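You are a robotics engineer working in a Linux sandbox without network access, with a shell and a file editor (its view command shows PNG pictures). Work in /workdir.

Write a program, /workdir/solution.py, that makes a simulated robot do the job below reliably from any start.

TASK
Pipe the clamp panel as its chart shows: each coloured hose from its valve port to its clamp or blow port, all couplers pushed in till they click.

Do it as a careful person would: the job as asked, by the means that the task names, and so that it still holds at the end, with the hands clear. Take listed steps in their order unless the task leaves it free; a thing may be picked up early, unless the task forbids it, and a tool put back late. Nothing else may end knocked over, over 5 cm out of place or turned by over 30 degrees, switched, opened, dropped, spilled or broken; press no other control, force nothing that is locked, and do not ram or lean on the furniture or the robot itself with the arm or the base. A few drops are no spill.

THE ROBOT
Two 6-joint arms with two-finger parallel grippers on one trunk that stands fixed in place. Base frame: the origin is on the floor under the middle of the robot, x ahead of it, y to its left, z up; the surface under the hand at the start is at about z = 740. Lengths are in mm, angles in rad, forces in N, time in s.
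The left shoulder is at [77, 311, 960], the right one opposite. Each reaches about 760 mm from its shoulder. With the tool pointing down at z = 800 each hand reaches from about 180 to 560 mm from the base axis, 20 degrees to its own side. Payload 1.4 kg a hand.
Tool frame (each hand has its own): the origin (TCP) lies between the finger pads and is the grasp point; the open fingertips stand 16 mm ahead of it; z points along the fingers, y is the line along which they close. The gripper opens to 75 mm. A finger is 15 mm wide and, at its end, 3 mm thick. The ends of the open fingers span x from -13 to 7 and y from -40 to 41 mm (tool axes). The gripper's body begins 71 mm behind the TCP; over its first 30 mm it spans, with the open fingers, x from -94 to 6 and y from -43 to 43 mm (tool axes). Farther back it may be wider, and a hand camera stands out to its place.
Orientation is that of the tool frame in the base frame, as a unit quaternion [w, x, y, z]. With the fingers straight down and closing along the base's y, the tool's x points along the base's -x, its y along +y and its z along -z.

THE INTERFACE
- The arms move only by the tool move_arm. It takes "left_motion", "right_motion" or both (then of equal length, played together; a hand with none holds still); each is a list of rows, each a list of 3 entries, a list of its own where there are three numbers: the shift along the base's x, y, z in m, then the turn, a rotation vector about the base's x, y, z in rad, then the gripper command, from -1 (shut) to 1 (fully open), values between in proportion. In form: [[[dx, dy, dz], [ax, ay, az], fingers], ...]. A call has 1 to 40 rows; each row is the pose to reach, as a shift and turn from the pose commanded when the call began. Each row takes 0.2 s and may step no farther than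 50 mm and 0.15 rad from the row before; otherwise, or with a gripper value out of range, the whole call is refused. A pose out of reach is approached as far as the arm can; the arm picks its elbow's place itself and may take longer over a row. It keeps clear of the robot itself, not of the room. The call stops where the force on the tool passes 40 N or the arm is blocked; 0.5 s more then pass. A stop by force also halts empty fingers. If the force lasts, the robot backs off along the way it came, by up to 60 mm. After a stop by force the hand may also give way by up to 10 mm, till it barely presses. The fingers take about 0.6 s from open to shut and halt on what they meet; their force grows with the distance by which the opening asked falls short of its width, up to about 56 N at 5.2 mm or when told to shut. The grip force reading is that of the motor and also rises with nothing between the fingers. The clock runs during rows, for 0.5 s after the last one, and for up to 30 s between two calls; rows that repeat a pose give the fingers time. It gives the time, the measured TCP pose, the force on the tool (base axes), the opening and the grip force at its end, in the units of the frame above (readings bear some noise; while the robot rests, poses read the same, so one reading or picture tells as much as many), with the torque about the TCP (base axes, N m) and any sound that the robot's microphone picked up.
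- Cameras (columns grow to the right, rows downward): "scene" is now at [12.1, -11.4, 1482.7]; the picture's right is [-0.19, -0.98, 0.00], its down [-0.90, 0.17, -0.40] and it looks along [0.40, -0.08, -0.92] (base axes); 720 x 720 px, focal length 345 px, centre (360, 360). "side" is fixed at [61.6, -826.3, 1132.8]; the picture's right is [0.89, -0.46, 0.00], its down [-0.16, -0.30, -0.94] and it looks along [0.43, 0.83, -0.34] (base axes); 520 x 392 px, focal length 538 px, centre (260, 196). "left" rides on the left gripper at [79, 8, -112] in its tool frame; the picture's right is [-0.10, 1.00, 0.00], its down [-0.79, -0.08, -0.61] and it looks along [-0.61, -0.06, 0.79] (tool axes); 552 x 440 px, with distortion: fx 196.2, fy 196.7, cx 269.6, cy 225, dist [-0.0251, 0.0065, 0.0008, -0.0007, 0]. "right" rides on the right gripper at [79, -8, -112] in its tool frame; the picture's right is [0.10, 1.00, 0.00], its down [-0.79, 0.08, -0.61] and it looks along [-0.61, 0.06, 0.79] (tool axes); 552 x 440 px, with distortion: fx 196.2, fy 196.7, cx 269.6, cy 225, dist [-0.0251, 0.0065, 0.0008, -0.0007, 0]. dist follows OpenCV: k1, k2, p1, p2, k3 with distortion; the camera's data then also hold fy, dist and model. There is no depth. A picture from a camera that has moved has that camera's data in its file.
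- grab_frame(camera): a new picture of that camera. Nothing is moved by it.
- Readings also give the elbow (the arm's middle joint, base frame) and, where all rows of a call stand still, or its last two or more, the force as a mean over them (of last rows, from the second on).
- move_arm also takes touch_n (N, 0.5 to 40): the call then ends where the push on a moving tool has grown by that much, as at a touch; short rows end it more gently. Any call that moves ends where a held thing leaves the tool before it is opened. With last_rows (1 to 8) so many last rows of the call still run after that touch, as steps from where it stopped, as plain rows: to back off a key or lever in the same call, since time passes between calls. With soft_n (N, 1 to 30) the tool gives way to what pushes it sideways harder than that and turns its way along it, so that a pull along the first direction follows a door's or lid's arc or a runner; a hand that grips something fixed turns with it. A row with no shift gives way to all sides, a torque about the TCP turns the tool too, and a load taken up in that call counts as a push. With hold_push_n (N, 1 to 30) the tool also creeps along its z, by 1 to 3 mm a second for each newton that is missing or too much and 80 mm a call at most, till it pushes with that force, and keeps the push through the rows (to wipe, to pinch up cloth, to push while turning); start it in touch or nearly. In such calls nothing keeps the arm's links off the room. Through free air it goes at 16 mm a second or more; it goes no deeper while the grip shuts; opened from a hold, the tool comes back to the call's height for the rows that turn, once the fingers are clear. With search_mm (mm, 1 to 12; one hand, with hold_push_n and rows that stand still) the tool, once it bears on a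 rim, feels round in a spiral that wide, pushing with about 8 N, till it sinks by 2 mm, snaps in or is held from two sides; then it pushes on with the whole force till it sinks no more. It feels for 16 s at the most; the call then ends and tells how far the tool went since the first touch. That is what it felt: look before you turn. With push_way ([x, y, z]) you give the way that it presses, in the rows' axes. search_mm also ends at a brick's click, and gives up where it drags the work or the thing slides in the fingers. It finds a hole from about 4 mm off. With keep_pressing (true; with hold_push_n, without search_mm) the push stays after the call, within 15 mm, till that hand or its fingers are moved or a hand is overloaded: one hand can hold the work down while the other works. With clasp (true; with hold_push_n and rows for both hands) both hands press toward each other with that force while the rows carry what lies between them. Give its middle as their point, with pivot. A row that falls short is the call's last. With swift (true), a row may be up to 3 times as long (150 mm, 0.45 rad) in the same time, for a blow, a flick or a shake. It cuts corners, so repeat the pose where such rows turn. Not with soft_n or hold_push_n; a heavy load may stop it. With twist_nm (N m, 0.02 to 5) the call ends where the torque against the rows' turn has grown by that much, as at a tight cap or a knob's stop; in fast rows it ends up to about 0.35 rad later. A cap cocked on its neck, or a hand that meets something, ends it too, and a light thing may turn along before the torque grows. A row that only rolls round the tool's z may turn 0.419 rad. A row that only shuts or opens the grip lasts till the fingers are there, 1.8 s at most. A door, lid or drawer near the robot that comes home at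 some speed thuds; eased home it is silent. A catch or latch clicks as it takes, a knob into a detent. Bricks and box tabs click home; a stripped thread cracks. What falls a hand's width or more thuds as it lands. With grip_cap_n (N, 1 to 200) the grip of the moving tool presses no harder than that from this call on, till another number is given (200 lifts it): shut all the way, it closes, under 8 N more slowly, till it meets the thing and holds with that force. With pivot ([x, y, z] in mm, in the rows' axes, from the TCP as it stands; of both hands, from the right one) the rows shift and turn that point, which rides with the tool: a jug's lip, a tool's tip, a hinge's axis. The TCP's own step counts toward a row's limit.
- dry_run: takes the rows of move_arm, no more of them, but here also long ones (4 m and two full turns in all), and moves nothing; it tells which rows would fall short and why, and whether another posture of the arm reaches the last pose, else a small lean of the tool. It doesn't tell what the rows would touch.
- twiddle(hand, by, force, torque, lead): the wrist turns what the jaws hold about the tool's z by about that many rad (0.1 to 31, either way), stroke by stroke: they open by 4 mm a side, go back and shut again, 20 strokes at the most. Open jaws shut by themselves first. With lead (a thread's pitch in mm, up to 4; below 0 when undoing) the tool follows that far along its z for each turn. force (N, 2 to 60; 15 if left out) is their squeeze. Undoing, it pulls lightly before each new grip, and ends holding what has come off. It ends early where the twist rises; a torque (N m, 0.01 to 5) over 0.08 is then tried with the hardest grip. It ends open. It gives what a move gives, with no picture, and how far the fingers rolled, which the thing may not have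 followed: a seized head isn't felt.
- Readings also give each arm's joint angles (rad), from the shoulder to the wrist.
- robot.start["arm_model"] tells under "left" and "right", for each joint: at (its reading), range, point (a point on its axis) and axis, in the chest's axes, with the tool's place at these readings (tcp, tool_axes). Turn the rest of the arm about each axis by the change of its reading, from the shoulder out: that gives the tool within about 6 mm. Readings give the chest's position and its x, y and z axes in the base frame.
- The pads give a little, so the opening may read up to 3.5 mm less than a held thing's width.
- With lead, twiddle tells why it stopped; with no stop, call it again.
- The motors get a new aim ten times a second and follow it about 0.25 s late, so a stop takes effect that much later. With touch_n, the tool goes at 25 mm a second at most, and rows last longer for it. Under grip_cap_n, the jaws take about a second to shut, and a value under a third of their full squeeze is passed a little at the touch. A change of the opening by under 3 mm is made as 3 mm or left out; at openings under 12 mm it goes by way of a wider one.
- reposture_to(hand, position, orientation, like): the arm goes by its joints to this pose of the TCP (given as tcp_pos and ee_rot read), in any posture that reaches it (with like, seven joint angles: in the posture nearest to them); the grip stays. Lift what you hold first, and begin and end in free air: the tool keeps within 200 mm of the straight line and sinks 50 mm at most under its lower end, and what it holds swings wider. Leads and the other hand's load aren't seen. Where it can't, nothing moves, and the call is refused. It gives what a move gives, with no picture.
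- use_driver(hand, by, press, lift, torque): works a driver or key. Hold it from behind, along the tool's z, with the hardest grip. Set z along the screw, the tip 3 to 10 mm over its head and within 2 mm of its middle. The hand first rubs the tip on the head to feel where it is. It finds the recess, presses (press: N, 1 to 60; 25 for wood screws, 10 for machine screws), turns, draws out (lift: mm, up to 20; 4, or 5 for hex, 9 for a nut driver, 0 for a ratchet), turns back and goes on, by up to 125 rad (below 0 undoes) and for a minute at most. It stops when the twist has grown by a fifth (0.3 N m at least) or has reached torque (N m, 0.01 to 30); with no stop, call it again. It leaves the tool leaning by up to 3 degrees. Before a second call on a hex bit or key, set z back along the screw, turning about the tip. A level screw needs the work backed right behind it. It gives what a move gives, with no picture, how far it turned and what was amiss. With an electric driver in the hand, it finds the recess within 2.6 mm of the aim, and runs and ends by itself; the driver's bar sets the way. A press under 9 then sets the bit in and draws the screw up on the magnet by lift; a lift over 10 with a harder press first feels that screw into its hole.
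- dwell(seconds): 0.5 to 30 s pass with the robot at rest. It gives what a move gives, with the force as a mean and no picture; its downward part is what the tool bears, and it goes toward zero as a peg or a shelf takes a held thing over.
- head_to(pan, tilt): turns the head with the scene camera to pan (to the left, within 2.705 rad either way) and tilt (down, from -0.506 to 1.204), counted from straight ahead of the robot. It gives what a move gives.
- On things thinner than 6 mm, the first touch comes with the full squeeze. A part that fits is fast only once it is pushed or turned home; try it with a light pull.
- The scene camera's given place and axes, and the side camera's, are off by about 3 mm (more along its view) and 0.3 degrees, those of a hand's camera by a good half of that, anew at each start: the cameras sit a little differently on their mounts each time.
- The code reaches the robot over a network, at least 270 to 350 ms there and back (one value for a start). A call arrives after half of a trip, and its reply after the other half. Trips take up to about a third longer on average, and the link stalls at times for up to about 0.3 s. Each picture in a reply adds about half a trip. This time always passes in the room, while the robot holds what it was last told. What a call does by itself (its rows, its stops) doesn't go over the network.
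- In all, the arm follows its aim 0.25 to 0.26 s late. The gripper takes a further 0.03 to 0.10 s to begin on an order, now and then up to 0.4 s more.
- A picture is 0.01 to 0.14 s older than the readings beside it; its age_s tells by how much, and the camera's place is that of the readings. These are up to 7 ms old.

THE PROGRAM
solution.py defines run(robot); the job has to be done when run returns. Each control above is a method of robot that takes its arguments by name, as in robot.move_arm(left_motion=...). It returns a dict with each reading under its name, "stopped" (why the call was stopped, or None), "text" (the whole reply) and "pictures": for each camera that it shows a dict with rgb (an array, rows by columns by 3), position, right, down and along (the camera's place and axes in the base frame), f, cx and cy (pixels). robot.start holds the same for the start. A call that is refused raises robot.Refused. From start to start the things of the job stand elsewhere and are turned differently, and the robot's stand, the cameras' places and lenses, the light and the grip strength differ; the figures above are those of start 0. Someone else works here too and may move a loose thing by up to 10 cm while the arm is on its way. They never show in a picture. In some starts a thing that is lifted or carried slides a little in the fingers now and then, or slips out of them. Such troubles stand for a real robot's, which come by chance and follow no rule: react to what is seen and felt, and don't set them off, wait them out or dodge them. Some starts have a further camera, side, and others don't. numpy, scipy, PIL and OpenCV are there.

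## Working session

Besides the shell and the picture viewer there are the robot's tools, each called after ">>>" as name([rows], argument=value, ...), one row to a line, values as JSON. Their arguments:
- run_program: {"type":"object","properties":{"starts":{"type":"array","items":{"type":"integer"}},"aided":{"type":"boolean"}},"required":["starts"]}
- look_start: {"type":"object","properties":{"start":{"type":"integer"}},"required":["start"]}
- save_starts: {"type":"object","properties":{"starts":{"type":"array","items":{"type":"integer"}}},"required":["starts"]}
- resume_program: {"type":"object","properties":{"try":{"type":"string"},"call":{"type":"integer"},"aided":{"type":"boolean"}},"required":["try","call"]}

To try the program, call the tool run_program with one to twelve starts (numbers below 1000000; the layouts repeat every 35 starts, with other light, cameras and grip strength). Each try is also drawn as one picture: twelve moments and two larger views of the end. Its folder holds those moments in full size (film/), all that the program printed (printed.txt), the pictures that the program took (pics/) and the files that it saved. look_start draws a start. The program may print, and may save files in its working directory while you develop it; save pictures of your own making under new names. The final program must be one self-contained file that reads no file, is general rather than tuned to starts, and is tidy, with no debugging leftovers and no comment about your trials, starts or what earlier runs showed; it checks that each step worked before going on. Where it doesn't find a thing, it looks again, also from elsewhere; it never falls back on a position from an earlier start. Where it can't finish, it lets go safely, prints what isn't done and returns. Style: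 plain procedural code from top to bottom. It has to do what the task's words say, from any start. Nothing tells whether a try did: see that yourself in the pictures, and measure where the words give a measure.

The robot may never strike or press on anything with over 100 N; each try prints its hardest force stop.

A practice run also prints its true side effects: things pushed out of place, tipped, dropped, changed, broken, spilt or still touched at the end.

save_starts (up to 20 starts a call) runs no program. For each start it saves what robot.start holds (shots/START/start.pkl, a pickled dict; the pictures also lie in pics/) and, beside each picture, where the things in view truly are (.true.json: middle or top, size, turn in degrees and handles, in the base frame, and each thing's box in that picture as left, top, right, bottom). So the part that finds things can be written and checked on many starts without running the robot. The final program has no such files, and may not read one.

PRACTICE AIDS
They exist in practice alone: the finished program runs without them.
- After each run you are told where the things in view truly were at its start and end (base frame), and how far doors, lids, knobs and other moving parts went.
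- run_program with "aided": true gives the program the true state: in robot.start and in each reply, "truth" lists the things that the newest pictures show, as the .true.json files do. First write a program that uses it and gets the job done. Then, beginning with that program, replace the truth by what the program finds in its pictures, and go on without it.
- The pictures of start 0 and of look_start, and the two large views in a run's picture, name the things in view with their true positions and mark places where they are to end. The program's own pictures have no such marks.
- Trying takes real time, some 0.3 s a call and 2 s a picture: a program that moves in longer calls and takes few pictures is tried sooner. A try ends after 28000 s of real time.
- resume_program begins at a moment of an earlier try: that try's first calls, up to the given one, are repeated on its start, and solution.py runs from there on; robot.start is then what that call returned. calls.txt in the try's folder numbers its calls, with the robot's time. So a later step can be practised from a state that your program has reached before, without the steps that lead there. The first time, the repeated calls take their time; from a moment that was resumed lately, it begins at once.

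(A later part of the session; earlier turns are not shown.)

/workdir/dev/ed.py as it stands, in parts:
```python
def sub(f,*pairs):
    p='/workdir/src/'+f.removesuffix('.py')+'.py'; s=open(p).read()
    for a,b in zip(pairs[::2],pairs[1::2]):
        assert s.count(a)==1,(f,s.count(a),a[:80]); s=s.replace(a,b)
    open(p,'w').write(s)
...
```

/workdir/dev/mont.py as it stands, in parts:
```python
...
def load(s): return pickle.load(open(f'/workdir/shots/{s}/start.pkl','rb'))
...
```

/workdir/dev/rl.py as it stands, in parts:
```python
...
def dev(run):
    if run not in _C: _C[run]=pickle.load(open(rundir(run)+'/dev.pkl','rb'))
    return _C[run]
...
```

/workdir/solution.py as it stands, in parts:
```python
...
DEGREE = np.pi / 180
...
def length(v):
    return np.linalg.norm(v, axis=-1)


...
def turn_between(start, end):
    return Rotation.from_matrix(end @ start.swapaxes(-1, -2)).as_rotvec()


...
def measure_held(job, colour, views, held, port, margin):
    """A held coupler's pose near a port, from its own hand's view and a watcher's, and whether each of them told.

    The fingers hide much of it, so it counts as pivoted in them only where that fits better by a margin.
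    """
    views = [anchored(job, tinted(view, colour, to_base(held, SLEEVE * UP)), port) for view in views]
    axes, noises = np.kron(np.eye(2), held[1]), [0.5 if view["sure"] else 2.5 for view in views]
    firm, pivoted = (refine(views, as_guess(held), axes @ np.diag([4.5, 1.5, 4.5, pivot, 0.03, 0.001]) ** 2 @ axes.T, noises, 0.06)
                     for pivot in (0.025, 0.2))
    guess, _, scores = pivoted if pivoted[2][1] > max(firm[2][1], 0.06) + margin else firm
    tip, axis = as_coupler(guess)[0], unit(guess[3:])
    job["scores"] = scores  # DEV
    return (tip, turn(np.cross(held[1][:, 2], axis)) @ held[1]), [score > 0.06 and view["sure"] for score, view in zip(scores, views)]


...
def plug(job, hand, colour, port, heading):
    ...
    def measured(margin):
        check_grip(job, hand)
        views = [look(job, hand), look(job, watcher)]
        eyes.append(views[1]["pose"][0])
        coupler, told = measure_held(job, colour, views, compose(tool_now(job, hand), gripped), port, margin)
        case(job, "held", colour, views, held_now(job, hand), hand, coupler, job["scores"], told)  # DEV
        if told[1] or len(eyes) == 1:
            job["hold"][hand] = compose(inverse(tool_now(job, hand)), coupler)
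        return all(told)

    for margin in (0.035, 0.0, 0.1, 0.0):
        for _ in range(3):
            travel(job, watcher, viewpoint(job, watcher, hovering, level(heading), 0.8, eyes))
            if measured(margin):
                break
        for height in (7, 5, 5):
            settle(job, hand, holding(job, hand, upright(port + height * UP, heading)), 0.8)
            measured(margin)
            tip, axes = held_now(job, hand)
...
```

```bash
cd /workdir; cat src/z_dev.py; cat dev/build.py; ls dev; cat dev/lg dev/lq dev/ls_ dev/lt dev/lr; ls; df -h . | tail -1
```

```text
# ================================================================ development only
import pickle, time, traceback
np.set_printoptions(precision=1, suppress=True, linewidth=200)
DEV = {"views": [], "cases": [], "truth": {}, "n": 0, "calls": 0, "track": []}


def log(*a):
    if a[0] == "TROUBLE" and MODE.get("strict"): a = a + ("strict",); log("", *a); raise KeyError("strict")
    job = DEV.get("job")
    with open("log.txt", "a") as f:
        print("%6.1f c%d" % (job["reply"]["clock"] if job else 0, DEV["calls"]), *a, file=f)


class Spy:
    def __init__(self, robot):
        self.robot = robot; self.start = robot.start; self.Refused = robot.Refused

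    def __getattr__(self, name):
        def call(**kw):
            r = getattr(self.robot, name)(**kw)
            DEV["calls"] += 1
            if r.get("truth") is not None:
                DEV["now"] = r["truth"]
            if r.get("heard") or r.get("stopped"):
                log("   !", r.get("heard"), r.get("stopped"))
            if name == "move_arm":
                extra = [l for l in r["text"].split("\n") if not l.startswith(("left_", "right_", "chest", "head", "clock", "heard", "stopped", "stops so far")) and "joints allow" not in l]
                if extra: log("   text", extra)
            return r
        return call


def true_panel(job):
    p = job["panel"][0]
    return np.array([round(p[0] / 50) * 50, round((p[1] + 10) / 50) * 50 - 10, 740.0]), np.eye(3)


def true_ends(job, colour, things=None):
    things = things or DEV.get("now") or []
    hose = [t for t in things if t["name"] == colour + " air hose"]
    out = []
    for t in things:
        if t["name"] == colour + " coupler" and hose:
            c = np.array(t["centre"]); corners = np.array(hose[0]["corners"])
            a = unit(corners[length(corners - c).argmin()] - c)
            tilt = np.radians(t["tilt"])
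            a = np.r_[unit(a[:2] + 1e-6) * np.sin(tilt), abs(np.cos(tilt)) * (1 if a[2] >= 0 else -1)]
            y = unit(np.cross(UP + 1e-3 * AHEAD, a))
            out.append(compose(job["panel"], compose(inverse(true_panel(job)), (c - 20 * a, np.c_[np.cross(y, a), y, a]))))
    return out


_look = look
def look(job, camera):
    DEV["job"] = job
    view = _look(job, camera)
    DEV["n"] += 1
    view.update(n=DEV["n"], camera=camera, truth=DEV.get("now"), call=DEV["calls"])
    DEV["views"].append({k: v for k, v in view.items() if k not in ("rgb", "hidden")})
    if camera in HANDS:
        d = view.get("dbg"); s = step_between(view["expected"], view["pose"])
        log("   look", DEV["n"], camera, view["sure"], d and "%d/%d" % (d[2].sum(), d[3]), s[:3], np.degrees(s[3:]).round(1))
    return view


def peek(job):
    if MODE.get("peek"):
        log("peek", look(job, "side")["n"] if "side" in job["robot"].start["pictures"] else 0, look(job, "scene")["n"], *truly(job))


def truly(job):
    c = DEV.get("colour")
    return [(to_local(job["panel"], e[0]).round(), (e[1][:, 2] * 10).round()) for e in true_ends(job, c)] if c else []


def note_push(job, hand, port, force, reached):
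    me = held_now(job, hand)
    t = min([t for t in DEV.get("now") or [] if "coupler" in t["name"]], key=lambda t: length(t["centre"] - me[0]), default=None)
    tr = t and (to_base(job["panel"], to_local(true_panel(job), t["centre"])) - port - 20 * UP, t["tilt"])
    log("   push", force, "reached %.1f" % reached, (me[0] - port)[:2], "true", tr, "F", job["reply"][hand + "_force"])


def inhand(job, tag=""):
    for h in HANDS:
        if job["hold"][h] is not None and DEV.get("colour"):
            me = held_now(job, h)
            t = min([t for t in DEV.get("now") or [] if t["name"] == DEV["colour"] + " coupler"], key=lambda t: length(t["centre"] - me[0]), default=None)
            if t:
                c = to_base(job["panel"], to_local(true_panel(job), t["centre"]))
                log("   inhand", tag, h, to_local(job["panel"], me[0]).round(), "tilt me %.0f true %s turn %s" % (np.degrees(np.arccos(me[1][2, 2])), t["tilt"], t.get("turn")), "centre", to_local(me, c) - 20 * UP, "gap", job["reply"][h + "_finger_gap"], "F", job["reply"][h + "_force"])


_send = send
def send(job, tracks, **o):
    n = MODE.get("inhand")
    if not n or all(job["hold"][h] is None for h in tracks):
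        return _send(job, tracks, **o)
    count = len(next(iter(tracks.values())))
    for k in range(0, count, n):
        _send(job, {h: t[k:k + n] for h, t in tracks.items()}, **o)
        inhand(job)


_drive = drive
def drive(job, routes, pace=1.0):
    before = {h: joints_now(job, h) for h in routes}
    _drive(job, routes, pace)
    for h in routes:
        DEV["track"].append((h, before[h], solve_joints(h, job["aim"][h]), joints_now(job, h)))


def traced(f):
    def g(job, *a, **k):
        log(f.__name__, *[x for x in a if isinstance(x, str)])
        if MODE.get("stop") == f.__name__: raise KeyError("stop")
        DEV.setdefault("states", {}).setdefault(DEV["calls"], pickle.dumps({k: v for k, v in job.items() if k not in ("robot", "reply")}))
        t = time.process_time(); r = f(job, *a, **k)
        return r
    return g


def nearest_true(job, colour, guess, views):
    ends = [e for v in views for e in true_ends(job, colour, v["truth"])]
    if not ends: return None
    e = min(ends[::-1], key=lambda e: length(e[0] - guess[0]))
    w = np.cross(guess[1][:, 2], e[1][:, 2])
    return e[0], turn(unit(w) * np.arctan2(length(w), guess[1][:, 2] @ e[1][:, 2])) @ guess[1]


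def case(job, kind, colour, views, guess, hand=None, got=None, scores=0, told=""):
    true = nearest_true(job, colour, got or guess, views)
    DEV["cases"].append(dict(kind=kind, colour=colour, views=[v["n"] for v in views], guess=guess, true=true, hand=hand, got=got, scores=scores,
                             tool=hand and tool_now(job, hand), ends={c: list(e) for c, e in job["ends"].items()}, plugged=dict(job["plugged"])))
    if got:
        at = UP * (0 if kind == "held" else 28)
        d = lambda a, b: "%s%s" % (to_local(a, to_base(b, at)) - at, np.degrees(b[1][:, 2] @ a[1])[:2].round().astype(int))
        log("   case", kind, [v["n"] for v in views], (np.array(scores) * 100).astype(int), *[int(t) for t in told], "moved", d(guess, got), "ERR", true and d(got, true))


_pipe_hose = pipe_hose
def pipe_hose(job, colour, *a):
    DEV.setdefault("states", {})[DEV["calls"]] = pickle.dumps({k: v for k, v in job.items() if k not in ("robot", "reply")})
    DEV["colour"] = colour
    log("STEP", colour, job["plugged"][colour], *truly(job))
    inhand(job, "at step")
    if MODE.get("until") == (colour, job["plugged"][colour]):
        peek(job); raise KeyError("until")
    _pipe_hose(job, colour, *a)

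for _n in "take pick_up hold_up hand_over let_go bring_first_end bring_second_end swing_out plug push_home lay_down".split():
    globals()[_n] = traced(globals()[_n])

_run = run
def run(robot):
    try:
        _run(Spy(robot))
    except Exception:
        log(traceback.format_exc()); print(traceback.format_exc()[-200:])
    job = DEV.pop("job")
    DEV["state"] = {k: v for k, v in job.items() if k not in ("robot", "reply")}
    pickle.dump(DEV, open("dev.pkl", "wb"))
    print("plugged", job["plugged"], "clock", job["reply"]["clock"])
#!/usr/bin/env python3
"""build.py [final | key=value ...]"""
import sys,glob
def source(final=False,mode=None):
    s=''
    for f in sorted(glob.glob('/workdir/src/[a-y]_*.py')): s+=open(f).read()
    if final: return ''.join(l for l in s.splitlines(True) if not l.rstrip().endswith('# DEV'))
    return s+'\nMODE = %r\n'%(mode or {})+open('/workdir/src/z_dev.py').read()
if __name__=='__main__':
    a=sys.argv[1:]
    s=source(True) if a==['final'] else source(False,{k:eval(v) for k,v in (x.split('=') for x in a)})
    compile(s,'solution.py','exec'); open('/workdir/solution.py','w').write(s); print(len(s.splitlines()),'lines')
ba.pkl
ba.py
ba2.pkl
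build.py
c1.py
c2.py
camlib.py
ds.py
e1.py
e2.py
e3.py
e4.py
e5.py
e6.py
e7.py
e8.py
e9.py
ed.py
exp.py
f1.py
f2.py
f3.py
f4.py
f5.py
f6.py
f7.py
h8.pkl
idk.py
lg
lib0.py
lq
lr
ls_
lt
mont.py
mont2.py
mv.py
pan1.py
pan2.py
panels.pkl
pk.py
rect.py
reg.pkl
res.py
rl.py
t_arch.py
t_arm.py
t_arm2.py
t_el.py
t_g.py
t_h.py
t_h2.py
t_h3.py
t_h4.py
t_h5.py
t_h6.py
t_h7.py
t_h8.py
t_h9.py
t_hd.py
t_ho.py
t_ho2.py
t_ho3.py
t_lay.py
t_lo.py
t_ov.py
t_pk.py
t_reg.py
t_seat.py
t_shape.py
t_sw.py
t_v.py
t_v2.py
t_x.py
t_x2.py
tr.py
x1.py
x_roll.py
x_set.py
x_sw.py
#!/bin/bash
# lg RUN[.START] [tail]
d=$(cd /workdir/dev; python3 -c "from mv import rundir; print(rundir('$1'))")
grep -v "stops so far\|look .*True\|^  *File\|^    \|viewpoint\|case survey" $d/log.txt | sed 's/array//g' | cut -c1-220 | tail -${2:-100}
#!/bin/bash
/workdir/dev/lg $1 3000 | grep -v "look \|push (1,\|push (8\|snap\|let_go\|push_home\| route\|bring_\| take \|pick_up" | sed 's/, dtype=float32//g; s/\.\([],]\)/\1/g; s/  */ /g; s/[(),]//g; s/\[ /[/g; s/^ *[0-9.]* //' | cut -c1-170 | tail -${2:-300}
#!/bin/bash
/workdir/dev/lg $1 3000 | grep "TROUBLE\|first \[\|STEP\|grip\|text\|Error\|lay_down\|swing" | cut -c1-130
#!/bin/bash
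# lt RUN [before]: context before each distinct trouble
/workdir/dev/lq $1 5000 | grep -v "! None\|station\|az0\|seated" | sed 's/the readings are.*//; s/; the commanded.*//; s/stopped in row/row/' | awk -v B=${2:-6} '{a[NR]=$0} /TROUBLE/{m=$0; sub(/^c[0-9]* /,"",m); if(m!=last){s=NR-B; if(s<=p)s=p+1; for(i=s;i<=NR;i++)print a[i]; print "--"; p=NR} last=m}' | cut -c1-140
#!/bin/bash
# lr RUN from to
/workdir/dev/lg $1 9000 | grep -v "look \|station\|az0\|let_go\|push_home" | sed 's/, dtype=float32//g; s/\.\([],]\)/\1/g; s/  */ /g; s/[(),]//g; s/\[ /[/g; s/^ *[0-9.]* //; s/the readings are.*//; s/; the commanded.*//; s/stopped in row/row/' | awk -v A=$2 -v B=$3 '{n=substr($1,2)+0; if(n>=A&&n<=B) print}' | cut -c1-${4:-140}
dev
pics
runs
shots
solution.py
src
start0
view
/dev/vda        252G  2.7G   79G   4% /
```

```bash
cd /workdir; ls runs | tail -20; dev/lr 060 0 400 190 | head -120
```

```text
046_start41
047_start41
048_start41
049_start41
050_start1
050_start13
050_start22
050_start30
050_start31
050_start8
051_start22
052_start31
053_start31
054_start31
055_start31
056_start31
057_start31
058_start31
059_start31
060_start8
```

```bash
cd /workdir; cat dev/t_h8.py; cat dev/t_h9.py; cat dev/res.py; cat dev/ed.py; cat dev/t_g.py
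```

```text
from ds import *
R=['48','49']+['50.%d'%k for k in (1,8,30,31,13,22)]
out=[]
for r in R:
    prev=None; D=dev(r); job=dict(D['state']); n=0
    for c in D['cases']:
        if c['kind']=='held' and c['true'] is not None:
            if prev is None or prev['kind']!='held': h0=compose(inverse(c['tool']),c['guess']); n=0
            n+=1
            if n<=6:
                vs=[getview(r,k) for k in c['views']]; held=compose(c['tool'],h0); t=c['true']
                port=to_base(job['panel'],(VALVE_PORTS,CLAMP_PORTS)[c['plugged'][c['colour']]][COLOURS.index(c['colour'])])
                views=[anchored(job, tinted(v, c['colour'], to_base(held, SLEEVE * UP)), port) for v in vs]
                axes=np.kron(np.eye(2), held[1]); res=[]
                for pivot in (0.025,0.2):
                    spread = axes @ np.diag([4.5, 1.5, 4.5, pivot, 0.03, 0.001]) ** 2 @ axes.T
                    g,_,s=refine(views, as_guess(held), spread, [0.5 if v["sure"] else 2.5 for v in views], 0.06)
                    res.append(np.r_[(t[0]-as_coupler(g)[0])@held[1],np.degrees(g[3:]@held[1][:,0]),s])
                e=to_local(held,vs[1]['pose'][0])-18*UP
                out.append(dict(r=r,col=c['colour'],end=c['plugged'][c['colour']],views=c['views'],p=np.degrees(t[1][:,2]@held[1][:,0]),az=abs(np.degrees(bearing(e))),el=np.degrees(np.arcsin(unit(e)[2])),far=length(e),sure=[v['sure'] for v in views],res=res,h=t[0][2]-port[2]))
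        prev=c
pickle.dump(out,open('h8.pkl','wb')); print(len(out))
import pickle,numpy as np
np.set_printoptions(precision=1,suppress=True,linewidth=200)
O=pickle.load(open('h8.pkl','rb'))
G=[o for o in O if abs(o['p'])<4]
def st(L,n):
    T=[o for o in L if o['res'][0][5]>0.06 and o['sure'][1]]
    if not T: print(n,len(L),0); return
    e=np.array([o['res'][0][:3] for o in T]); print(n,len(L),'told',len(T),'mean',e.mean(0),'sd',e.std(0),'>2:',(np.hypot(e[:,0],e[:,1])>2).sum(),'pivot est',np.percentile([o['res'][1][3] for o in T],(0,50,90,100)))
for a,b in((0,20),(20,40),(40,60),(60,80),(80,100),(100,180)): st([o for o in G if a<=o['az']<b],'az %d'%a)
for a,b in((0,25),(25,32),(32,40),(40,90)): st([o for o in G if a<=o['el']<b],'el %d'%a)
for a,b in((0,180),(180,220),(220,260),(260,400)): st([o for o in G if a<=o['far']<b],'far %d'%a)
for c in 'red blue yellow green black'.split():
    for k in(0,1): st([o for o in G if o['col']==c and o['end']==k],c+str(k))
#!/usr/bin/env python3
"""res.py RUN CALL [k=v..] : build a solution that resumes with the state that RUN had at that STEP"""
import sys,pickle
from build import source
from mv import rundir
st=pickle.load(open(rundir(sys.argv[1])+'/dev.pkl','rb'))['states'][int(sys.argv[2])]
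s=source(False,{k:eval(v) for k,v in (x.split('=') for x in sys.argv[3:])})
s+='''
def get_ready(job): pass
def new_job(robot):
    job=pickle.loads(%r); job.update(robot=robot,reply=robot.start); DEV["job"]=job
    job["reply"]=robot.dwell(seconds=0.5); DEV["calls"]+=%s
    return job
'''%(st,sys.argv[2])
open('/workdir/solution.py','w').write(s)
def sub(f,*pairs):
    p='/workdir/src/'+f.removesuffix('.py')+'.py'; s=open(p).read()
    for a,b in zip(pairs[::2],pairs[1::2]):
        assert s.count(a)==1,(f,s.count(a),a[:80]); s=s.replace(a,b)
    open(p,'w').write(s)
def func(f,name,new):
    import re
    p='/workdir/src/'+f.removesuffix('.py')+'.py'; s=open(p).read()
    m=re.search(r'^def %s\(.*?(?=^\S|\Z)'%name,s[s.index('def %s('%name):].replace('\n','\n',1),re.S|re.M)
    i=s.index('def %s('%name); j=re.search(r'\n(?=[^\s])',s[i:]); j=i+j.end() if j else len(s)
    open(p,'w').write(s[:i]+(new.strip('\n')+'\n\n\n' if new.strip() else '')+s[j:])
from ds import *
def state(r,k):
    job=pickle.loads(dev(r)['states'][k]); rep={'clock':0}
    for h in HANDS:
        p,R=job['aim'][h]; rep[h+'_tcp_pos']=p; rep[h+'_ee_rot']=np.roll(Rotation.from_matrix(R).as_quat(),1); rep[h+'_finger_gap']=max(job['gap'][h],14.5)
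    job['reply']=rep; return job
def events(r,name):
    return [(int(l.split()[1][1:]),l.split()[3:]) for l in open(rundir(r)+'/log.txt') if len(l.split())>2 and l.split()[2]==name]
if __name__=='__main__':
  for r in ['50.%d'%k for k in (1,8,30,31,13,22)]:
    for k,(hand,col) in events(r,'take'):
        job=state(r,k)
        if job['plugged'][col]!=1 or len(job['ends'][col])<2: continue
        plugged,end=job['ends'][col]
        cost,g,h=plan_grasp(job,hand,col,end,45*DEGREE,2 * level(bearing(plugged[0] - end[0])) - SIDE[hand] * LEFT - 2 * UP)
        job['hold'][hand]=h; H,C=headings_at(job,hand,col,job['ports'][col][1]); i=(C + 2 * abs(H + 85 * DEGREE * SIDE[hand])).argmin()
        print(r,col,'tilt %.0f cost %.1f slant %.0f d %.0f az %.0f heading %.0f c %.1f'%(np.degrees(np.arccos(end[1][2,2])),cost,np.degrees(np.arctan2(-h[1][2,2],-h[1][0,2])),box_distance(to_local(g,hose_line(plugged,end)),[PALM]).min(),np.degrees(bearing(to_local(compose(g,h),hose_line(plugged,end)[6]))),H[i]/DEGREE,C[i]))
```

```bash
cd /workdir; dev/lr 60 0 2000 190 | head -120; cat dev/mv.py
```

```text
c640 STEP red 1 [70 90 34] [0 0 10] [-39 158 1] [-3 -4 8]
c640 swing_out left red
c643 arch [336.7 183.5 845.9] [179. 166. -26] [88 86] 85.0 [45]
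c643 true [[350.0 189.0 835.0]]
c643 room [-5.1 -0.2 4.9 9.9 14.9]
c647 grip hose 4.4 13.6 [70 90 34] [0 0 10] [-40 161 1] [-3 -4 9]
c655 arch [388.4 262. 827.9] [111. 114. -23] [96 99] 98.0 [49]
c655 true [[389.0 259.0 819.0]]
c657 found red [-30 253 17] [109]
c659 found red [-28 257 9] [96 98]
c660 take left red
c662 case free [8] [52] moved [0.1 -0.9 -0.6][0 -1] ERR [-1.1 -0.5 1.6][6 2]
c664 case free [8 9] [51 50] moved [-0.3 -0.2 0.9][3 1] ERR [-0.8 -0.2 0.7][3 2]
c668 grip 14.8 51.2 [-0.7 0.4 32.4] [19.5 0. 27.8] [0.3 -0.6 -0.7]
c668 bring_second_end left red
c668 second -86.0 [1.1]
c671 plug left red
c674 case held [10 11] [44 22] 1 1 moved [-4.5 -0.1 -0.1][12 0] ERR [0.9 0.9 -0.8][-1 -3]
c677 case held [12 13] [43 26] 1 1 moved [6.4 -0.8 0.8][-11 1] ERR [-5.4 1.2 -1.1][11 -2]
c681 case held [14 15] [47 23] 1 1 moved [-5.1 0.2 0.4][11 -1] ERR [0.2 0.3 -1. ][-1 -2]
c687 case held [16 17] [46 27] 1 1 moved [5.2 -0.5 0.7][-10 1] ERR [-6. 0.7 -1.1][11 -1]
c692 push 1 0 reached -0.2 [0.2 -2.9] true [0 0 -1] 9 F [-0.7 1.3 6.7]
c693 push 8 0 reached 3.4 [0.6 -2.8] true [-0 -2 -5] 9 F [0.8 0.2 10.0]
c694 push 14 0 reached 3.7 [0. -1.4] true [-0 -2 -6] 9 F [1.4 -8.6 6.4]
c695 push 18 0 reached 4.0 [-0.2 -0.8] true [-0 -2 -7] 9 F [1.4 -7.2 12.2]
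c696 push 21 0 reached 3.1 [-0.1 -0.6] true [-0 -2 -7] 9 F [2.6 -4.4 18.1]
c701 push 1 0 reached 1.3 [-0.4 -1.1] true [-0.2 1.  -3. ] 10 F [-0.8 0.7 3.2]
c702 push 8 0 reached 3.5 [-0.6 -1. ] true [-0.2 -0.  -5. ] 9 F [-2.0 0.0 14.0]
c703 push 14 0 reached 4.3 [-0.4 0.7] true [-0.2 1.  -7. ] 10 F [0.9 0.7 16.0]
c704 push 18 0 reached 3.3 [-0.9 0.8] true [-0.2 1.  -7. ] 9 F [-0.8 -1.7 19.3]
c708 push 1 0 reached -0.5 [-0.7 -1.5] true [-0.8 2.  0. ] 9 F [-1.5 5.6 13.7]
c709 push 8 0 reached 0.8 [-3.1 -0.9] true [0.2 2.  0. ] 9 F [-2.6 8.0 26.8]
c713 push 1 0 reached 3.3 [-0.7 0.7] true [-0.4 3.  -4. ] 11 F [-1.1 0.9 3.8]
c714 push 8 0 reached 5.1 [-1. 1.8] true [-0.4 3.  -7. ] 10 F [-1.7 3.6 14.3]
c715 push 14 0 reached 5.8 [-2.9 2.1] true [-0.4 3.  -7. ] 10 F [-1.3 4.9 25.5]
c720 push 1 0 reached 1.6 [-0.4 -0.4] true [-0.4 5.  -3. ] 2 F [1.0 3.3 5.3]
c721 push 8 0 reached 6.7 [-0.1 1.9] true [-0.4 5.  -9. ] 3 F [-1.5 0.0 10.8]
c722 push 14 0 reached 7.3 [0.7 2.8] true [-0.4 6.  -10. ] 2 F [-0.1 -1.2 18.2]
c723 ! snap None
c723 push 18 0 reached 9.0 [1. 3.9] true [-0.4 6.  -12. ] 3 F [1.8 -1.7 16.7]
c736 seated red [98.9 82.4 42. ]
c736 seated red [99.8 97.6 16.7]
c736 seated blue [90.4 31.7 100. ]
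c736 seated blue [90.3 65.8 100. ]
c736 seated yellow [99.5 99.3 98.7]
c736 seated yellow [94.2 85.1 100. ]
c736 seated green [64.4 80.5 95.8]
c736 seated green [64.9 98. 44.3]
c736 seated black [55.2 0. 88.9]
c736 seated black [68.8 86.5 90.4]
#!/usr/bin/env python3
"""mv.py run ids cols scale [x0 y0 x1 y1]"""
import sys,glob,pickle,cv2,numpy as np
def rundir(n):
    n=str(n); r,_,s=n.partition('.')
    return sorted(glob.glob('/workdir/runs/%03d_start%s'%(int(r),s or '*')))[0]
def shot(run,i): return pickle.load(open(glob.glob(rundir(run)+'/s%03d_*.pkl'%i)[0],'rb'))
def tile(ims,cols):
    h=max(i.shape[0] for i in ims); w=max(i.shape[1] for i in ims)
    ims=[np.pad(i,((0,h-i.shape[0]),(0,w-i.shape[1]),(0,0))) for i in ims]
    while len(ims)%cols: ims.append(ims[0]*0)
    return np.vstack([np.hstack(ims[i:i+cols]) for i in range(0,len(ims),cols)])
def ids(s):
    o=[]
    for p in s.split(','):
        if '-' in p: a,b=p.split('-'); o+=list(range(int(a),int(b)+1))
        else: o.append(int(p))
    return o
if __name__=='__main__':
    a=sys.argv; ims=[]
    for i in ids(a[2]):
        d=shot(a[1],i); im=d['pic']['rgb']
        if len(a)>5: x0,y0,x1,y1=map(int,a[5:9]); im=im[y0:y1,x0:x1]
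        elif im.shape[0]==720: im=im[140:580,84:636]
        im=cv2.resize(im,None,fx=float(a[4]),fy=float(a[4]),interpolation=cv2.INTER_CUBIC if float(a[4])>=1 else cv2.INTER_AREA)
        cv2.putText(im,'%d %s'%(i,d['cam']),(4,16),0,0.55,(255,255,0),1,cv2.LINE_AA); ims.append(im)
    cv2.imwrite('/workdir/view/a.png',tile(ims,int(a[3]))[:,:,::-1])
```

```bash
cd /workdir; ls runs/060_start8; cat runs/060_start8/printed.txt | tail; cd dev; python3 - <<'E'
from ds import *
D=dev('60')
for v in D['views']:
    T=v['truth'] or []
    print(v['n'],v['call'],v['camera'],[(t['name'],t['centre'],t.get('turn'),t.get('tilt')) for t in T if 'panel' in t['name'] or t['name'] in('red coupler','blue coupler')])
print(D['state']['panel'])
E
```

```text
calls.txt
dev.pkl
film
film.png
log.txt
pics
printed.txt
solution.py
All five hoses are fitted and have clicked in.
plugged {'red': 2, 'blue': 2, 'yellow': 2, 'green': 2, 'black': 2} clock 1723.2
1 641 scene [('red coupler', [420.0, 180.0, 794.0], None, 1), ('red coupler', [304.0, 240.0, 758.0], None, 32), ('blue coupler', [420.0, 135.0, 794.0], None, 1), ('blue coupler', [280.0, 148.0, 794.0], None, 1)]
2 643 left [('red coupler', [420.0, 180.0, 794.0], None, 1), ('red coupler', [304.0, 240.0, 758.0], None, 32), ('blue coupler', [420.0, 135.0, 794.0], None, 1), ('blue coupler', [280.0, 148.0, 794.0], None, 1)]
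3 645 left [('red coupler', [420.0, 180.0, 794.0], None, 1), ('red coupler', [304.0, 240.0, 758.0], None, 32), ('blue coupler', [420.0, 135.0, 794.0], None, 1), ('blue coupler', [280.0, 148.0, 794.0], None, 1)]
4 653 scene [('red coupler', [420.0, 180.0, 794.0], None, 1), ('red coupler', [323.0, 345.0, 752.0], None, 59), ('blue coupler', [420.0, 135.0, 794.0], None, 1), ('blue coupler', [280.0, 148.0, 794.0], None, 1)]
5 655 left [('red coupler', [420.0, 180.0, 794.0], None, 1), ('red coupler', [323.0, 345.0, 752.0], None, 59), ('blue coupler', [420.0, 135.0, 794.0], None, 1), ('blue coupler', [280.0, 148.0, 794.0], None, 1)]
6 657 scene [('red coupler', [420.0, 180.0, 794.0], None, 1), ('red coupler', [323.0, 345.0, 752.0], None, 59), ('blue coupler', [420.0, 135.0, 794.0], None, 1), ('blue coupler', [280.0, 148.0, 794.0], None, 1)]
7 659 left [('red coupler', [420.0, 180.0, 794.0], None, 1), ('red coupler', [323.0, 345.0, 752.0], None, 59), ('blue coupler', [420.0, 135.0, 794.0], None, 1), ('blue coupler', [280.0, 148.0, 794.0], None, 1)]
8 662 left [('red coupler', [420.0, 180.0, 794.0], None, 1), ('red coupler', [323.0, 345.0, 752.0], None, 59), ('blue coupler', [420.0, 135.0, 794.0], None, 1), ('blue coupler', [280.0, 148.0, 794.0], None, 1)]
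9 664 left [('red coupler', [420.0, 180.0, 794.0], None, 1), ('red coupler', [323.0, 345.0, 752.0], None, 59), ('blue coupler', [420.0, 135.0, 794.0], None, 1), ('blue coupler', [280.0, 148.0, 794.0], None, 1)]
10 673 left [('red coupler', [420.0, 180.0, 794.0], None, 1), ('red coupler', [282.0, 203.0, 819.0], None, 11), ('blue coupler', [420.0, 135.0, 794.0], None, 1), ('blue coupler', [280.0, 148.0, 794.0], None, 1)]
11 674 right [('red coupler', [420.0, 180.0, 794.0], None, 1), ('red coupler', [282.0, 203.0, 819.0], None, 11), ('blue coupler', [420.0, 135.0, 794.0], None, 1), ('blue coupler', [280.0, 148.0, 794.0], None, 1)]
12 676 left [('red coupler', [420.0, 180.0, 794.0], None, 1), ('red coupler', [280.0, 200.0, 814.0], None, 1), ('blue coupler', [420.0, 135.0, 794.0], None, 1), ('blue coupler', [280.0, 148.0, 794.0], None, 1)]
13 677 right [('red coupler', [420.0, 180.0, 794.0], None, 1), ('red coupler', [280.0, 200.0, 814.0], None, 1), ('blue coupler', [420.0, 135.0, 794.0], None, 1), ('blue coupler', [280.0, 148.0, 794.0], None, 1)]
14 680 left [('red coupler', [420.0, 180.0, 794.0], None, 1), ('red coupler', [279.0, 203.0, 812.0], None, 10), ('blue coupler', [420.0, 135.0, 794.0], None, 1), ('blue coupler', [280.0, 148.0, 794.0], None, 1)]
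15 681 right [('red coupler', [420.0, 180.0, 794.0], None, 1), ('red coupler', [279.0, 203.0, 812.0], None, 10), ('blue coupler', [420.0, 135.0, 794.0], None, 1), ('blue coupler', [280.0, 148.0, 794.0], None, 1)]
16 686 left [('red coupler', [420.0, 180.0, 794.0], None, 1), ('red coupler', [280.0, 202.0, 811.0], None, 0), ('blue coupler', [420.0, 135.0, 794.0], None, 1), ('blue coupler', [280.0, 148.0, 794.0], None, 1)]
17 687 right [('red coupler', [420.0, 180.0, 794.0], None, 1), ('red coupler', [280.0, 202.0, 811.0], None, 0), ('blue coupler', [420.0, 135.0, 794.0], None, 1), ('blue coupler', [280.0, 148.0, 794.0], None, 1)]
18 730 scene [('red coupler', [420.0, 180.0, 794.0], None, 1), ('red coupler', [280.0, 202.0, 795.0], None, 1), ('blue coupler', [420.0, 135.0, 794.0], None, 1), ('blue coupler', [280.0, 148.0, 794.0], None, 1)]
19 732 left [('red coupler', [420.0, 180.0, 794.0], None, 1), ('red coupler', [280.0, 202.0, 795.0], None, 1), ('blue coupler', [420.0, 135.0, 794.0], None, 1), ('blue coupler', [280.0, 148.0, 794.0], None, 1)]
20 735 right [('red coupler', [420.0, 180.0, 794.0], None, 1), ('red coupler', [280.0, 202.0, 795.0], None, 1), ('blue coupler', [420.0, 135.0, 794.0], None, 1), ('blue coupler', [280.0, 148.0, 794.0], None, 1)]
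(array([349.3,  92.1, 740. ]), array([[ 1.,  0.,  0.],
       [-0.,  1.,  0.],
       [ 0.,  0.,  1.]]))
```

```bash
cd /workdir/dev; sed -i "s/^R=.*/R=['48','49','60']+['50.%d'%k for k in (1,8,30,31,13,22)]/" t_h8.py; time python3 t_h8.py; python3 - <<'E'
import pickle,numpy as np
O=pickle.load(open('h8.pkl','rb'))
from itertools import groupby
for k,g in groupby(O,key=lambda o:(o['r'],o['col'],o['end'])):
    g=list(g)
    if max(abs(o['p']) for o in g)>4 or max(abs(o['res'][1][3]) for o in g)>6:
        print(k,' | '.join('t%.0f e%.0f g%.0f/%.0f'%(o['p'],o['res'][1][3],100*(o['res'][1][5]-max(o['res'][0][5],.06)),100*(o['res'][1][4]-o['res'][0][4])) for o in g))
E
```

```text
188
('48', 'green', 1) t11 e12 g2/5 | t11 e13 g3/8
('48', 'red', 0) t1 e8 g2/-2 | t1 e5 g2/-1
('49', 'red', 1) t14 e13 g4/9 | t15 e12 g6/7
('60', 'red', 1) t10 e12 g5/1 | t12 e12 g3/1 | t11 e12 g4/1 | t11 e10 g2/2
('50.1', 'yellow', 1) t10 e3 g5/0 | t10 e2 g6/2
('50.1', 'black', 0) t-0 e-2 g-3/1 | t-0 e1 g-0/1 | t-0 e9 g1/1 | t0 e15 g2/0 | t-0 e16 g1/1 | t1 e2 g-0/-0 | t-16 e5 g0/2 | t-16 e4 g1/2 | t-17 e2 g0/3 | t-16 e3 g0/4 | t0 e10 g3/1 | t1 e4 g0/3 | t1 e11 g1/2 | t1 e10 g3/2 | t1 e-0 g-3/4 | t1 e0 g0/2 | t0 e6 g1/3 | t-0 e7 g2/2
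('50.1', 'red', 1) t24 e23 g9/1 | t23 e24 g15/3
('50.8', 'yellow', 1) t5 e7 g1/3 | t5 e10 g3/4
('50.30', 'yellow', 1) t9 e11 g9/3 | t9 e11 g5/4 | t8 e10 g4/3
('50.31', 'yellow', 1) t4 e6 g1/1 | t5 e6 g2/2 | t4 e7 g2/2
('50.31', 'black', 1) t10 e-0 g-3/5 | t10 e1 g1/4 | t10 e-1 g1/4 | t11 e-0 g-1/4 | t11 e3 g0/5 | t11 e3 g1/5 | t10 e3 g2/4 | t10 e3 g1/5 | t10 e4 g1/5 | t12 e3 g2/6 | t12 e-1 g-0/4 | t12 e-0 g-5/6
('50.13', 'yellow', 1) t10 e11 g6/4 | t10 e10 g6/5
('50.13', 'red', 1) t19 e16 g9/8 | t19 e17 g9/6 | t19 e15 g7/9
('50.22', 'yellow', 1) t10 e8 g3/4 | t5 e11 g5/5
('50.22', 'black', 1) t19 e19 g12/6 | t17 e19 g13/8
('50.22', 'red', 1) t0 e7 g1/2 | t0 e6 g1/2
real	0m56.710s
user	0m57.313s
sys	0m0.692s
```

```bash
cd /workdir/dev; PYTHONPATH=. python3 - <<'E'
from ed import *
sub('f_see','''    guess, _, scores = pivoted if pivoted[2][1] > max(firm[2][1], 0.06) + margin else firm
''','''    guess, _, scores = pivoted if pivoted[2].sum() > np.maximum(firm[2], 0.06).sum() + margin else firm
''')
sub('g_job','''        eyes.append(views[1]["pose"][0])
''','''        eyes.append(views[1]["pose"][0])
        if length(turn_between(gripped[1], job["hold"][hand][1])) > 7 * DEGREE:
            margin -= 0.04
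''','for margin in (0.035, 0.0, 0.1, 0.0):','for margin in (0.05, 0.0, 0.16, 0.0):')
E
python3 build.py peek=0 && grep -n "margin" ../solution.py
```

```text
1882 lines
1148:def measure_held(job, colour, views, held, port, margin):
1151:    The fingers hide much of it, so it counts as pivoted in them only where that fits better by a margin.
1157:    guess, _, scores = pivoted if pivoted[2].sum() > np.maximum(firm[2], 0.06).sum() + margin else firm
1527:    def measured(margin):
1532:            margin -= 0.04
1533:        coupler, told = measure_held(job, colour, views, compose(tool_now(job, hand), gripped), port, margin)
1539:    for margin in (0.05, 0.0, 0.16, 0.0):
1542:            if measured(margin):
1546:            measured(margin)
```

>>> run_program(starts=[0,2,3,4,5,7], aided=true)

```text
start 0: the program ran to its end; ended at 1385 s after 587 calls; force stops 0; side effects: none; picture: runs/061_start0/film.png
truly, at the start (base frame, mm): red air hose middle [462.0, -337.0, 745.0]; red coupler middle [602.0, -342.0, 748.0], turned -93.0 degrees; red coupler middle [322.0, -325.0, 748.0], turned -93.0 degrees; blue air hose middle [356.0, 146.0, 745.0]; blue coupler middle [496.0, 145.0, 748.0], turned -89.0 degrees; blue coupler middle [217.0, 138.0, 748.0], turned -89.0 degrees; yellow air hose middle [364.0, -292.0, 745.0]; yellow coupler middle [504.0, -288.0, 748.0], turned -90.0 degrees; yellow coupler middle [224.0, -288.0, 748.0], turned -90.0 degrees; green air hose middle [486.0, 205.0, 745.0]; green coupler middle [625.0, 219.0, 748.0], turned -82.0 degrees; green coupler middle [347.0, 185.0, 748.0], turned -85.0 degrees; black air hose middle [417.0, 171.0, 745.0]; black coupler middle [557.0, 168.0, 748.0], turned -90.0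 degrees; black coupler middle [277.0, 166.0, 748.0], turned -91.0 degrees; black knurled nut middle [290.0, -505.0, 748.0], turned -90.0 degrees
truly, at the end (base frame, mm): red air hose middle [347.0, 41.0, 859.0]; red coupler middle [420.0, 30.0, 794.0], turned -80.0 degrees; red coupler middle [280.0, 52.0, 795.0], turned 83.0 degrees; blue air hose middle [348.0, -11.0, 862.0]; blue coupler middle [420.0, -15.0, 794.0], turned -145.0 degrees; blue coupler middle [280.0, -2.0, 794.0], turned 138.0 degrees; yellow air hose middle [351.0, -53.0, 863.0]; yellow coupler middle [280.0, -60.0, 794.0], turned 8.0 degrees; yellow coupler middle [420.0, -60.0, 795.0], turned 22.0 degrees; green air hose middle [348.0, -111.0, 857.0]; green coupler middle [420.0, -104.0, 794.0], turned -91.0 degrees; green coupler middle [280.0, -118.0, 794.0], turned 85.0 degrees; black air hose middle [347.0, -152.0, 858.0]; black coupler middle [420.0, -150.0, 795.0], turned -100.0 degrees; black coupler middle [280.0, -172.0, 794.0], turned 22.0 degrees; black knurled nut middle [290.0, -505.0, 748.0], turned -90.0 degrees
All five hoses are fitted and have clicked in.
plugged {'red': 2, 'blue': 2, 'yellow': 2, 'green': 2, 'black': 2} clock 1385.3

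start 2: the program ran to its end; ended at 1368 s after 571 calls; force stops 0; side effects: none; picture: runs/061_start2/film.png
truly, at the start (base frame, mm): red air hose middle [431.0, -291.0, 745.0]; red coupler middle [569.0, -316.0, 748.0], turned -102.0 degrees; red coupler middle [296.0, -255.0, 748.0], turned -105.0 degrees; blue air hose middle [364.0, 159.0, 748.0]; blue coupler middle [498.0, 119.0, 748.0], turned -102.0 degrees; blue coupler middle [229.0, 198.0, 748.0], turned -108.0 degrees; yellow air hose middle [364.0, -255.0, 745.0]; yellow coupler middle [496.0, -210.0, 748.0], turned -73.0 degrees; yellow coupler middle [228.0, -292.0, 748.0], turned -74.0 degrees; green air hose middle [445.0, 253.0, 745.0]; green coupler middle [583.0, 228.0, 748.0], turned -99.0 degrees; green coupler middle [306.0, 271.0, 748.0], turned -99.0 degrees; black air hose middle [373.0, 229.0, 745.0]; black coupler middle [513.0, 221.0, 748.0], turned -92.0 degrees; black coupler middle [233.0, 228.0, 748.0], turned -92.0 degrees; black knurled nut middle [290.0, -455.0, 748.0], turned -90.0 degrees
truly, at the end (base frame, mm): red air hose middle [352.0, 87.0, 860.0]; red coupler middle [420.0, 80.0, 795.0], turned 175.0 degrees; red coupler middle [280.0, 102.0, 794.0], turned -63.0 degrees; blue air hose middle [346.0, 36.0, 861.0]; blue coupler middle [420.0, 35.0, 794.0], turned -115.0 degrees; blue coupler middle [280.0, 48.0, 794.0], turned 107.0 degrees; yellow air hose middle [351.0, -2.0, 862.0]; yellow coupler middle [280.0, -10.0, 794.0], turned 4.0 degrees; yellow coupler middle [420.0, -10.0, 794.0], turned 25.0 degrees; green air hose middle [347.0, -51.0, 858.0]; green coupler middle [420.0, -55.0, 794.0], turned -76.0 degrees; green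 coupler middle [280.0, -68.0, 794.0], turned 7.0 degrees; black air hose middle [347.0, -102.0, 858.0]; black coupler middle [420.0, -100.0, 795.0], turned -83.0 degrees; black coupler middle [280.0, -122.0, 794.0], turned 8.0 degrees; black knurled nut middle [290.0, -455.0, 748.0], turned -90.0 degrees
All five hoses are fitted and have clicked in.
plugged {'red': 2, 'blue': 2, 'yellow': 2, 'green': 2, 'black': 2} clock 1367.9

start 3: the program ran to its end; ended at 1309 s after 554 calls; force stops 0; side effects: none; picture: runs/061_start3/film.png
truly, at the start (base frame, mm): red air hose middle [433.0, -311.0, 745.0]; red coupler middle [572.0, -335.0, 748.0], turned -104.0 degrees; red coupler middle [295.0, -292.0, 748.0], turned -94.0 degrees; blue air hose middle [430.0, 214.0, 745.0]; blue coupler middle [570.0, 218.0, 748.0], turned -87.0 degrees; blue coupler middle [290.0, 203.0, 748.0], turned -87.0 degrees; yellow air hose middle [350.0, -242.0, 745.0]; yellow coupler middle [487.0, -212.0, 748.0], turned -80.0 degrees; yellow coupler middle [212.0, -268.0, 748.0], turned -76.0 degrees; green air hose middle [471.0, 325.0, 745.0]; green coupler middle [611.0, 334.0, 748.0], turned -85.0 degrees; green coupler middle [332.0, 309.0, 748.0], turned -85.0 degrees; black air hose middle [396.0, 276.0, 745.0]; black coupler middle [535.0, 270.0, 748.0], turned -91.0 degrees; black coupler middle [255.0, 274.0, 748.0], turned -91.0 degrees
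truly, at the end (base frame, mm): red air hose middle [348.0, 92.0, 859.0]; red coupler middle [420.0, 80.0, 795.0], turned -74.0 degrees; red coupler middle [280.0, 102.0, 794.0], turned 82.0 degrees; blue air hose middle [348.0, 38.0, 862.0]; blue coupler middle [420.0, 35.0, 794.0], turned -137.0 degrees; blue coupler middle [280.0, 48.0, 794.0], turned 144.0 degrees; yellow air hose middle [351.0, -4.0, 863.0]; yellow coupler middle [280.0, -10.0, 794.0], turned 1.0 degrees; yellow coupler middle [420.0, -10.0, 795.0], turned 30.0 degrees; green air hose middle [345.0, -51.0, 858.0]; green coupler middle [420.0, -55.0, 794.0], turned -88.0 degrees; green coupler middle [280.0, -68.0, 795.0], turned 34.0 degrees; black air hose middle [344.0, -102.0, 858.0]; black coupler middle [420.0, -100.0, 795.0], turned -79.0 degrees; black coupler middle [280.0, -122.0, 795.0], turned 25.0 degrees; black knurled nut middle [290.0, -455.0, 748.0], turned -90.0 degrees
All five hoses are fitted and have clicked in.
plugged {'red': 2, 'blue': 2, 'yellow': 2, 'green': 2, 'black': 2} clock 1308.9

start 4: the program ran to its end; ended at 1284 s after 560 calls; force stops 0; side effects: none; picture: runs/061_start4/film.png
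truly, at the start (base frame, mm): red air hose middle [350.0, -356.0, 745.0]; red coupler middle [489.0, -340.0, 748.0], turned -85.0 degrees; red coupler middle [210.0, -364.0, 748.0], turned -85.0 degrees; blue air hose middle [364.0, 136.0, 745.0]; blue coupler middle [504.0, 136.0, 748.0], turned -88.0 degrees; blue coupler middle [224.0, 127.0, 748.0], turned -88.0 degrees; yellow air hose middle [353.0, -256.0, 745.0]; yellow coupler middle [493.0, -263.0, 748.0], turned -95.0 degrees; yellow coupler middle [214.0, -240.0, 748.0], turned -95.0 degrees; green air hose middle [398.0, 244.0, 745.0]; green coupler middle [538.0, 243.0, 748.0], turned -89.0 degrees; green coupler middle [258.0, 237.0, 748.0], turned -89.0 degrees; black air hose middle [436.0, 180.0, 745.0]; black coupler middle [576.0, 182.0, 748.0], turned -88.0 degrees; black coupler middle [296.0, 171.0, 748.0], turned -88.0 degrees; black knurled nut middle [290.0, -505.0, 748.0], turned -90.0 degrees
truly, at the end (base frame, mm): red air hose middle [345.0, 34.0, 860.0]; red coupler middle [420.0, 30.0, 795.0], turned -85.0 degrees; red coupler middle [280.0, 52.0, 794.0], turned 141.0 degrees; blue air hose middle [348.0, -11.0, 863.0]; blue coupler middle [420.0, -15.0, 794.0], turned -144.0 degrees; blue coupler middle [280.0, -2.0, 795.0], turned 137.0 degrees; yellow air hose middle [351.0, -53.0, 862.0]; yellow coupler middle [280.0, -60.0, 794.0], turned 14.0 degrees; yellow coupler middle [420.0, -60.0, 794.0], turned 21.0 degrees; green air hose middle [345.0, -102.0, 857.0]; green coupler middle [420.0, -105.0, 794.0], turned -85.0 degrees; green coupler middle [280.0, -118.0, 794.0], turned 21.0 degrees; black air hose middle [347.0, -152.0, 858.0]; black coupler middle [420.0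, -150.0, 794.0], turned -100.0 degrees; black coupler middle [280.0, -172.0, 794.0], turned 19.0 degrees; black knurled nut middle [290.0, -505.0, 748.0], turned -90.0 degrees
All five hoses are fitted and have clicked in.
plugged {'red': 2, 'blue': 2, 'yellow': 2, 'green': 2, 'black': 2} clock 1283.5

start 5: the program ran to its end; ended at 1380 s after 573 calls; force stops 0; side effects: none; picture: runs/061_start5/film.png
truly, at the start (base frame, mm): red air hose middle [378.0, -266.0, 745.0]; red coupler middle [518.0, -256.0, 748.0], turned -88.0 degrees; red coupler middle [238.0, -268.0, 748.0], turned -87.0 degrees; blue air hose middle [393.0, 179.0, 745.0]; blue coupler middle [531.0, 152.0, 748.0], turned -99.0 degrees; blue coupler middle [255.0, 198.0, 748.0], turned -99.0 degrees; yellow air hose middle [368.0, -206.0, 745.0]; yellow coupler middle [506.0, -186.0, 748.0], turned -84.0 degrees; yellow coupler middle [228.0, -218.0, 748.0], turned -84.0 degrees; green air hose middle [489.0, 271.0, 745.0]; green coupler middle [628.0, 254.0, 748.0], turned -95.0 degrees; green coupler middle [349.0, 280.0, 748.0], turned -95.0 degrees; black air hose middle [403.0, 258.0, 745.0]; black coupler middle [542.0, 240.0, 748.0], turned -96.0 degrees; black coupler middle [263.0, 268.0, 748.0], turned -96.0 degrees; black knurled nut middle [290.0, -455.0, 748.0], turned -90.0 degrees
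truly, at the end (base frame, mm): red air hose middle [348.0, 93.0, 859.0]; red coupler middle [420.0, 80.0, 794.0], turned -79.0 degrees; red coupler middle [280.0, 102.0, 794.0], turned 78.0 degrees; blue air hose middle [346.0, 38.0, 861.0]; blue coupler middle [420.0, 35.0, 794.0], turned -136.0 degrees; blue coupler middle [280.0, 48.0, 795.0], turned 133.0 degrees; yellow air hose middle [351.0, -5.0, 863.0]; yellow coupler middle [280.0, -10.0, 794.0], turned -3.0 degrees; yellow coupler middle [420.0, -10.0, 795.0], turned 22.0 degrees; green air hose middle [348.0, -51.0, 859.0]; green coupler middle [420.0, -55.0, 794.0], turned -74.0 degrees; green coupler middle [280.0, -68.0, 794.0], turned 4.0 degrees; black air hose middle [347.0, -101.0, 858.0]; black coupler middle [420.0, -100.0, 794.0], turned -79.0 degrees; black coupler middle [280.0, -122.0, 794.0], turned 13.0 degrees; black knurled nut middle [290.0, -455.0, 748.0], turned -90.0 degrees
All five hoses are fitted and have clicked in.
plugged {'red': 2, 'blue': 2, 'yellow': 2, 'green': 2, 'black': 2} clock 1379.5

start 7: the program ran to its end; ended at 1379 s after 608 calls; force stops 0; side effects: none; picture: runs/061_start7/film.png
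truly, at the start (base frame, mm): red air hose middle [340.0, -315.0, 745.0]; red coupler middle [474.0, -275.0, 748.0], turned -75.0 degrees; red coupler middle [204.0, -349.0, 748.0], turned -75.0 degrees; blue air hose middle [386.0, 176.0, 745.0]; blue coupler middle [523.0, 149.0, 748.0], turned -99.0 degrees; blue coupler middle [247.0, 195.0, 748.0], turned -99.0 degrees; yellow air hose middle [340.0, -241.0, 745.0]; yellow coupler middle [480.0, -229.0, 748.0], turned -87.0 degrees; yellow coupler middle [200.0, -244.0, 748.0], turned -87.0 degrees; green air hose middle [459.0, 309.0, 745.0]; green coupler middle [598.0, 293.0, 748.0], turned -96.0 degrees; green coupler middle [319.0, 314.0, 748.0], turned -93.0 degrees; black air hose middle [379.0, 259.0, 745.0]; black coupler middle [518.0, 248.0, 748.0], turned -96.0 degrees; black coupler middle [240.0, 248.0, 748.0], turned -83.0 degrees; black knurled nut middle [290.0, -455.0, 748.0], turned -90.0 degrees
truly, at the end (base frame, mm): red air hose middle [346.0, 84.0, 859.0]; red coupler middle [420.0, 80.0, 794.0], turned -78.0 degrees; red coupler middle [280.0, 102.0, 794.0], turned 129.0 degrees; blue air hose middle [347.0, 38.0, 861.0]; blue coupler middle [420.0, 35.0, 794.0], turned -132.0 degrees; blue coupler middle [280.0, 48.0, 794.0], turned 134.0 degrees; yellow air hose middle [352.0, -4.0, 863.0]; yellow coupler middle [280.0, -10.0, 794.0], turned 1.0 degrees; yellow coupler middle [420.0, -10.0, 795.0], turned 25.0 degrees; green air hose middle [346.0, -52.0, 858.0]; green coupler middle [420.0, -55.0, 794.0], turned -78.0 degrees; green coupler middle [280.0, -68.0, 794.0], turned 17.0 degrees; black air hose middle [345.0, -101.0, 859.0]; black coupler middle [420.0, -100.0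, 795.0], turned -81.0 degrees; black coupler middle [280.0, -122.0, 794.0], turned 30.0 degrees; black knurled nut middle [290.0, -455.0, 748.0], turned -90.0 degrees
blue hose: stopped in row 6 (left hand): the held thing left the tool; the commanded pose is now the measured one
All five hoses are fitted and have clicked in.
plugged {'red': 2, 'blue': 2, 'yellow': 2, 'green': 2, 'black': 2} clock 1379.1
```

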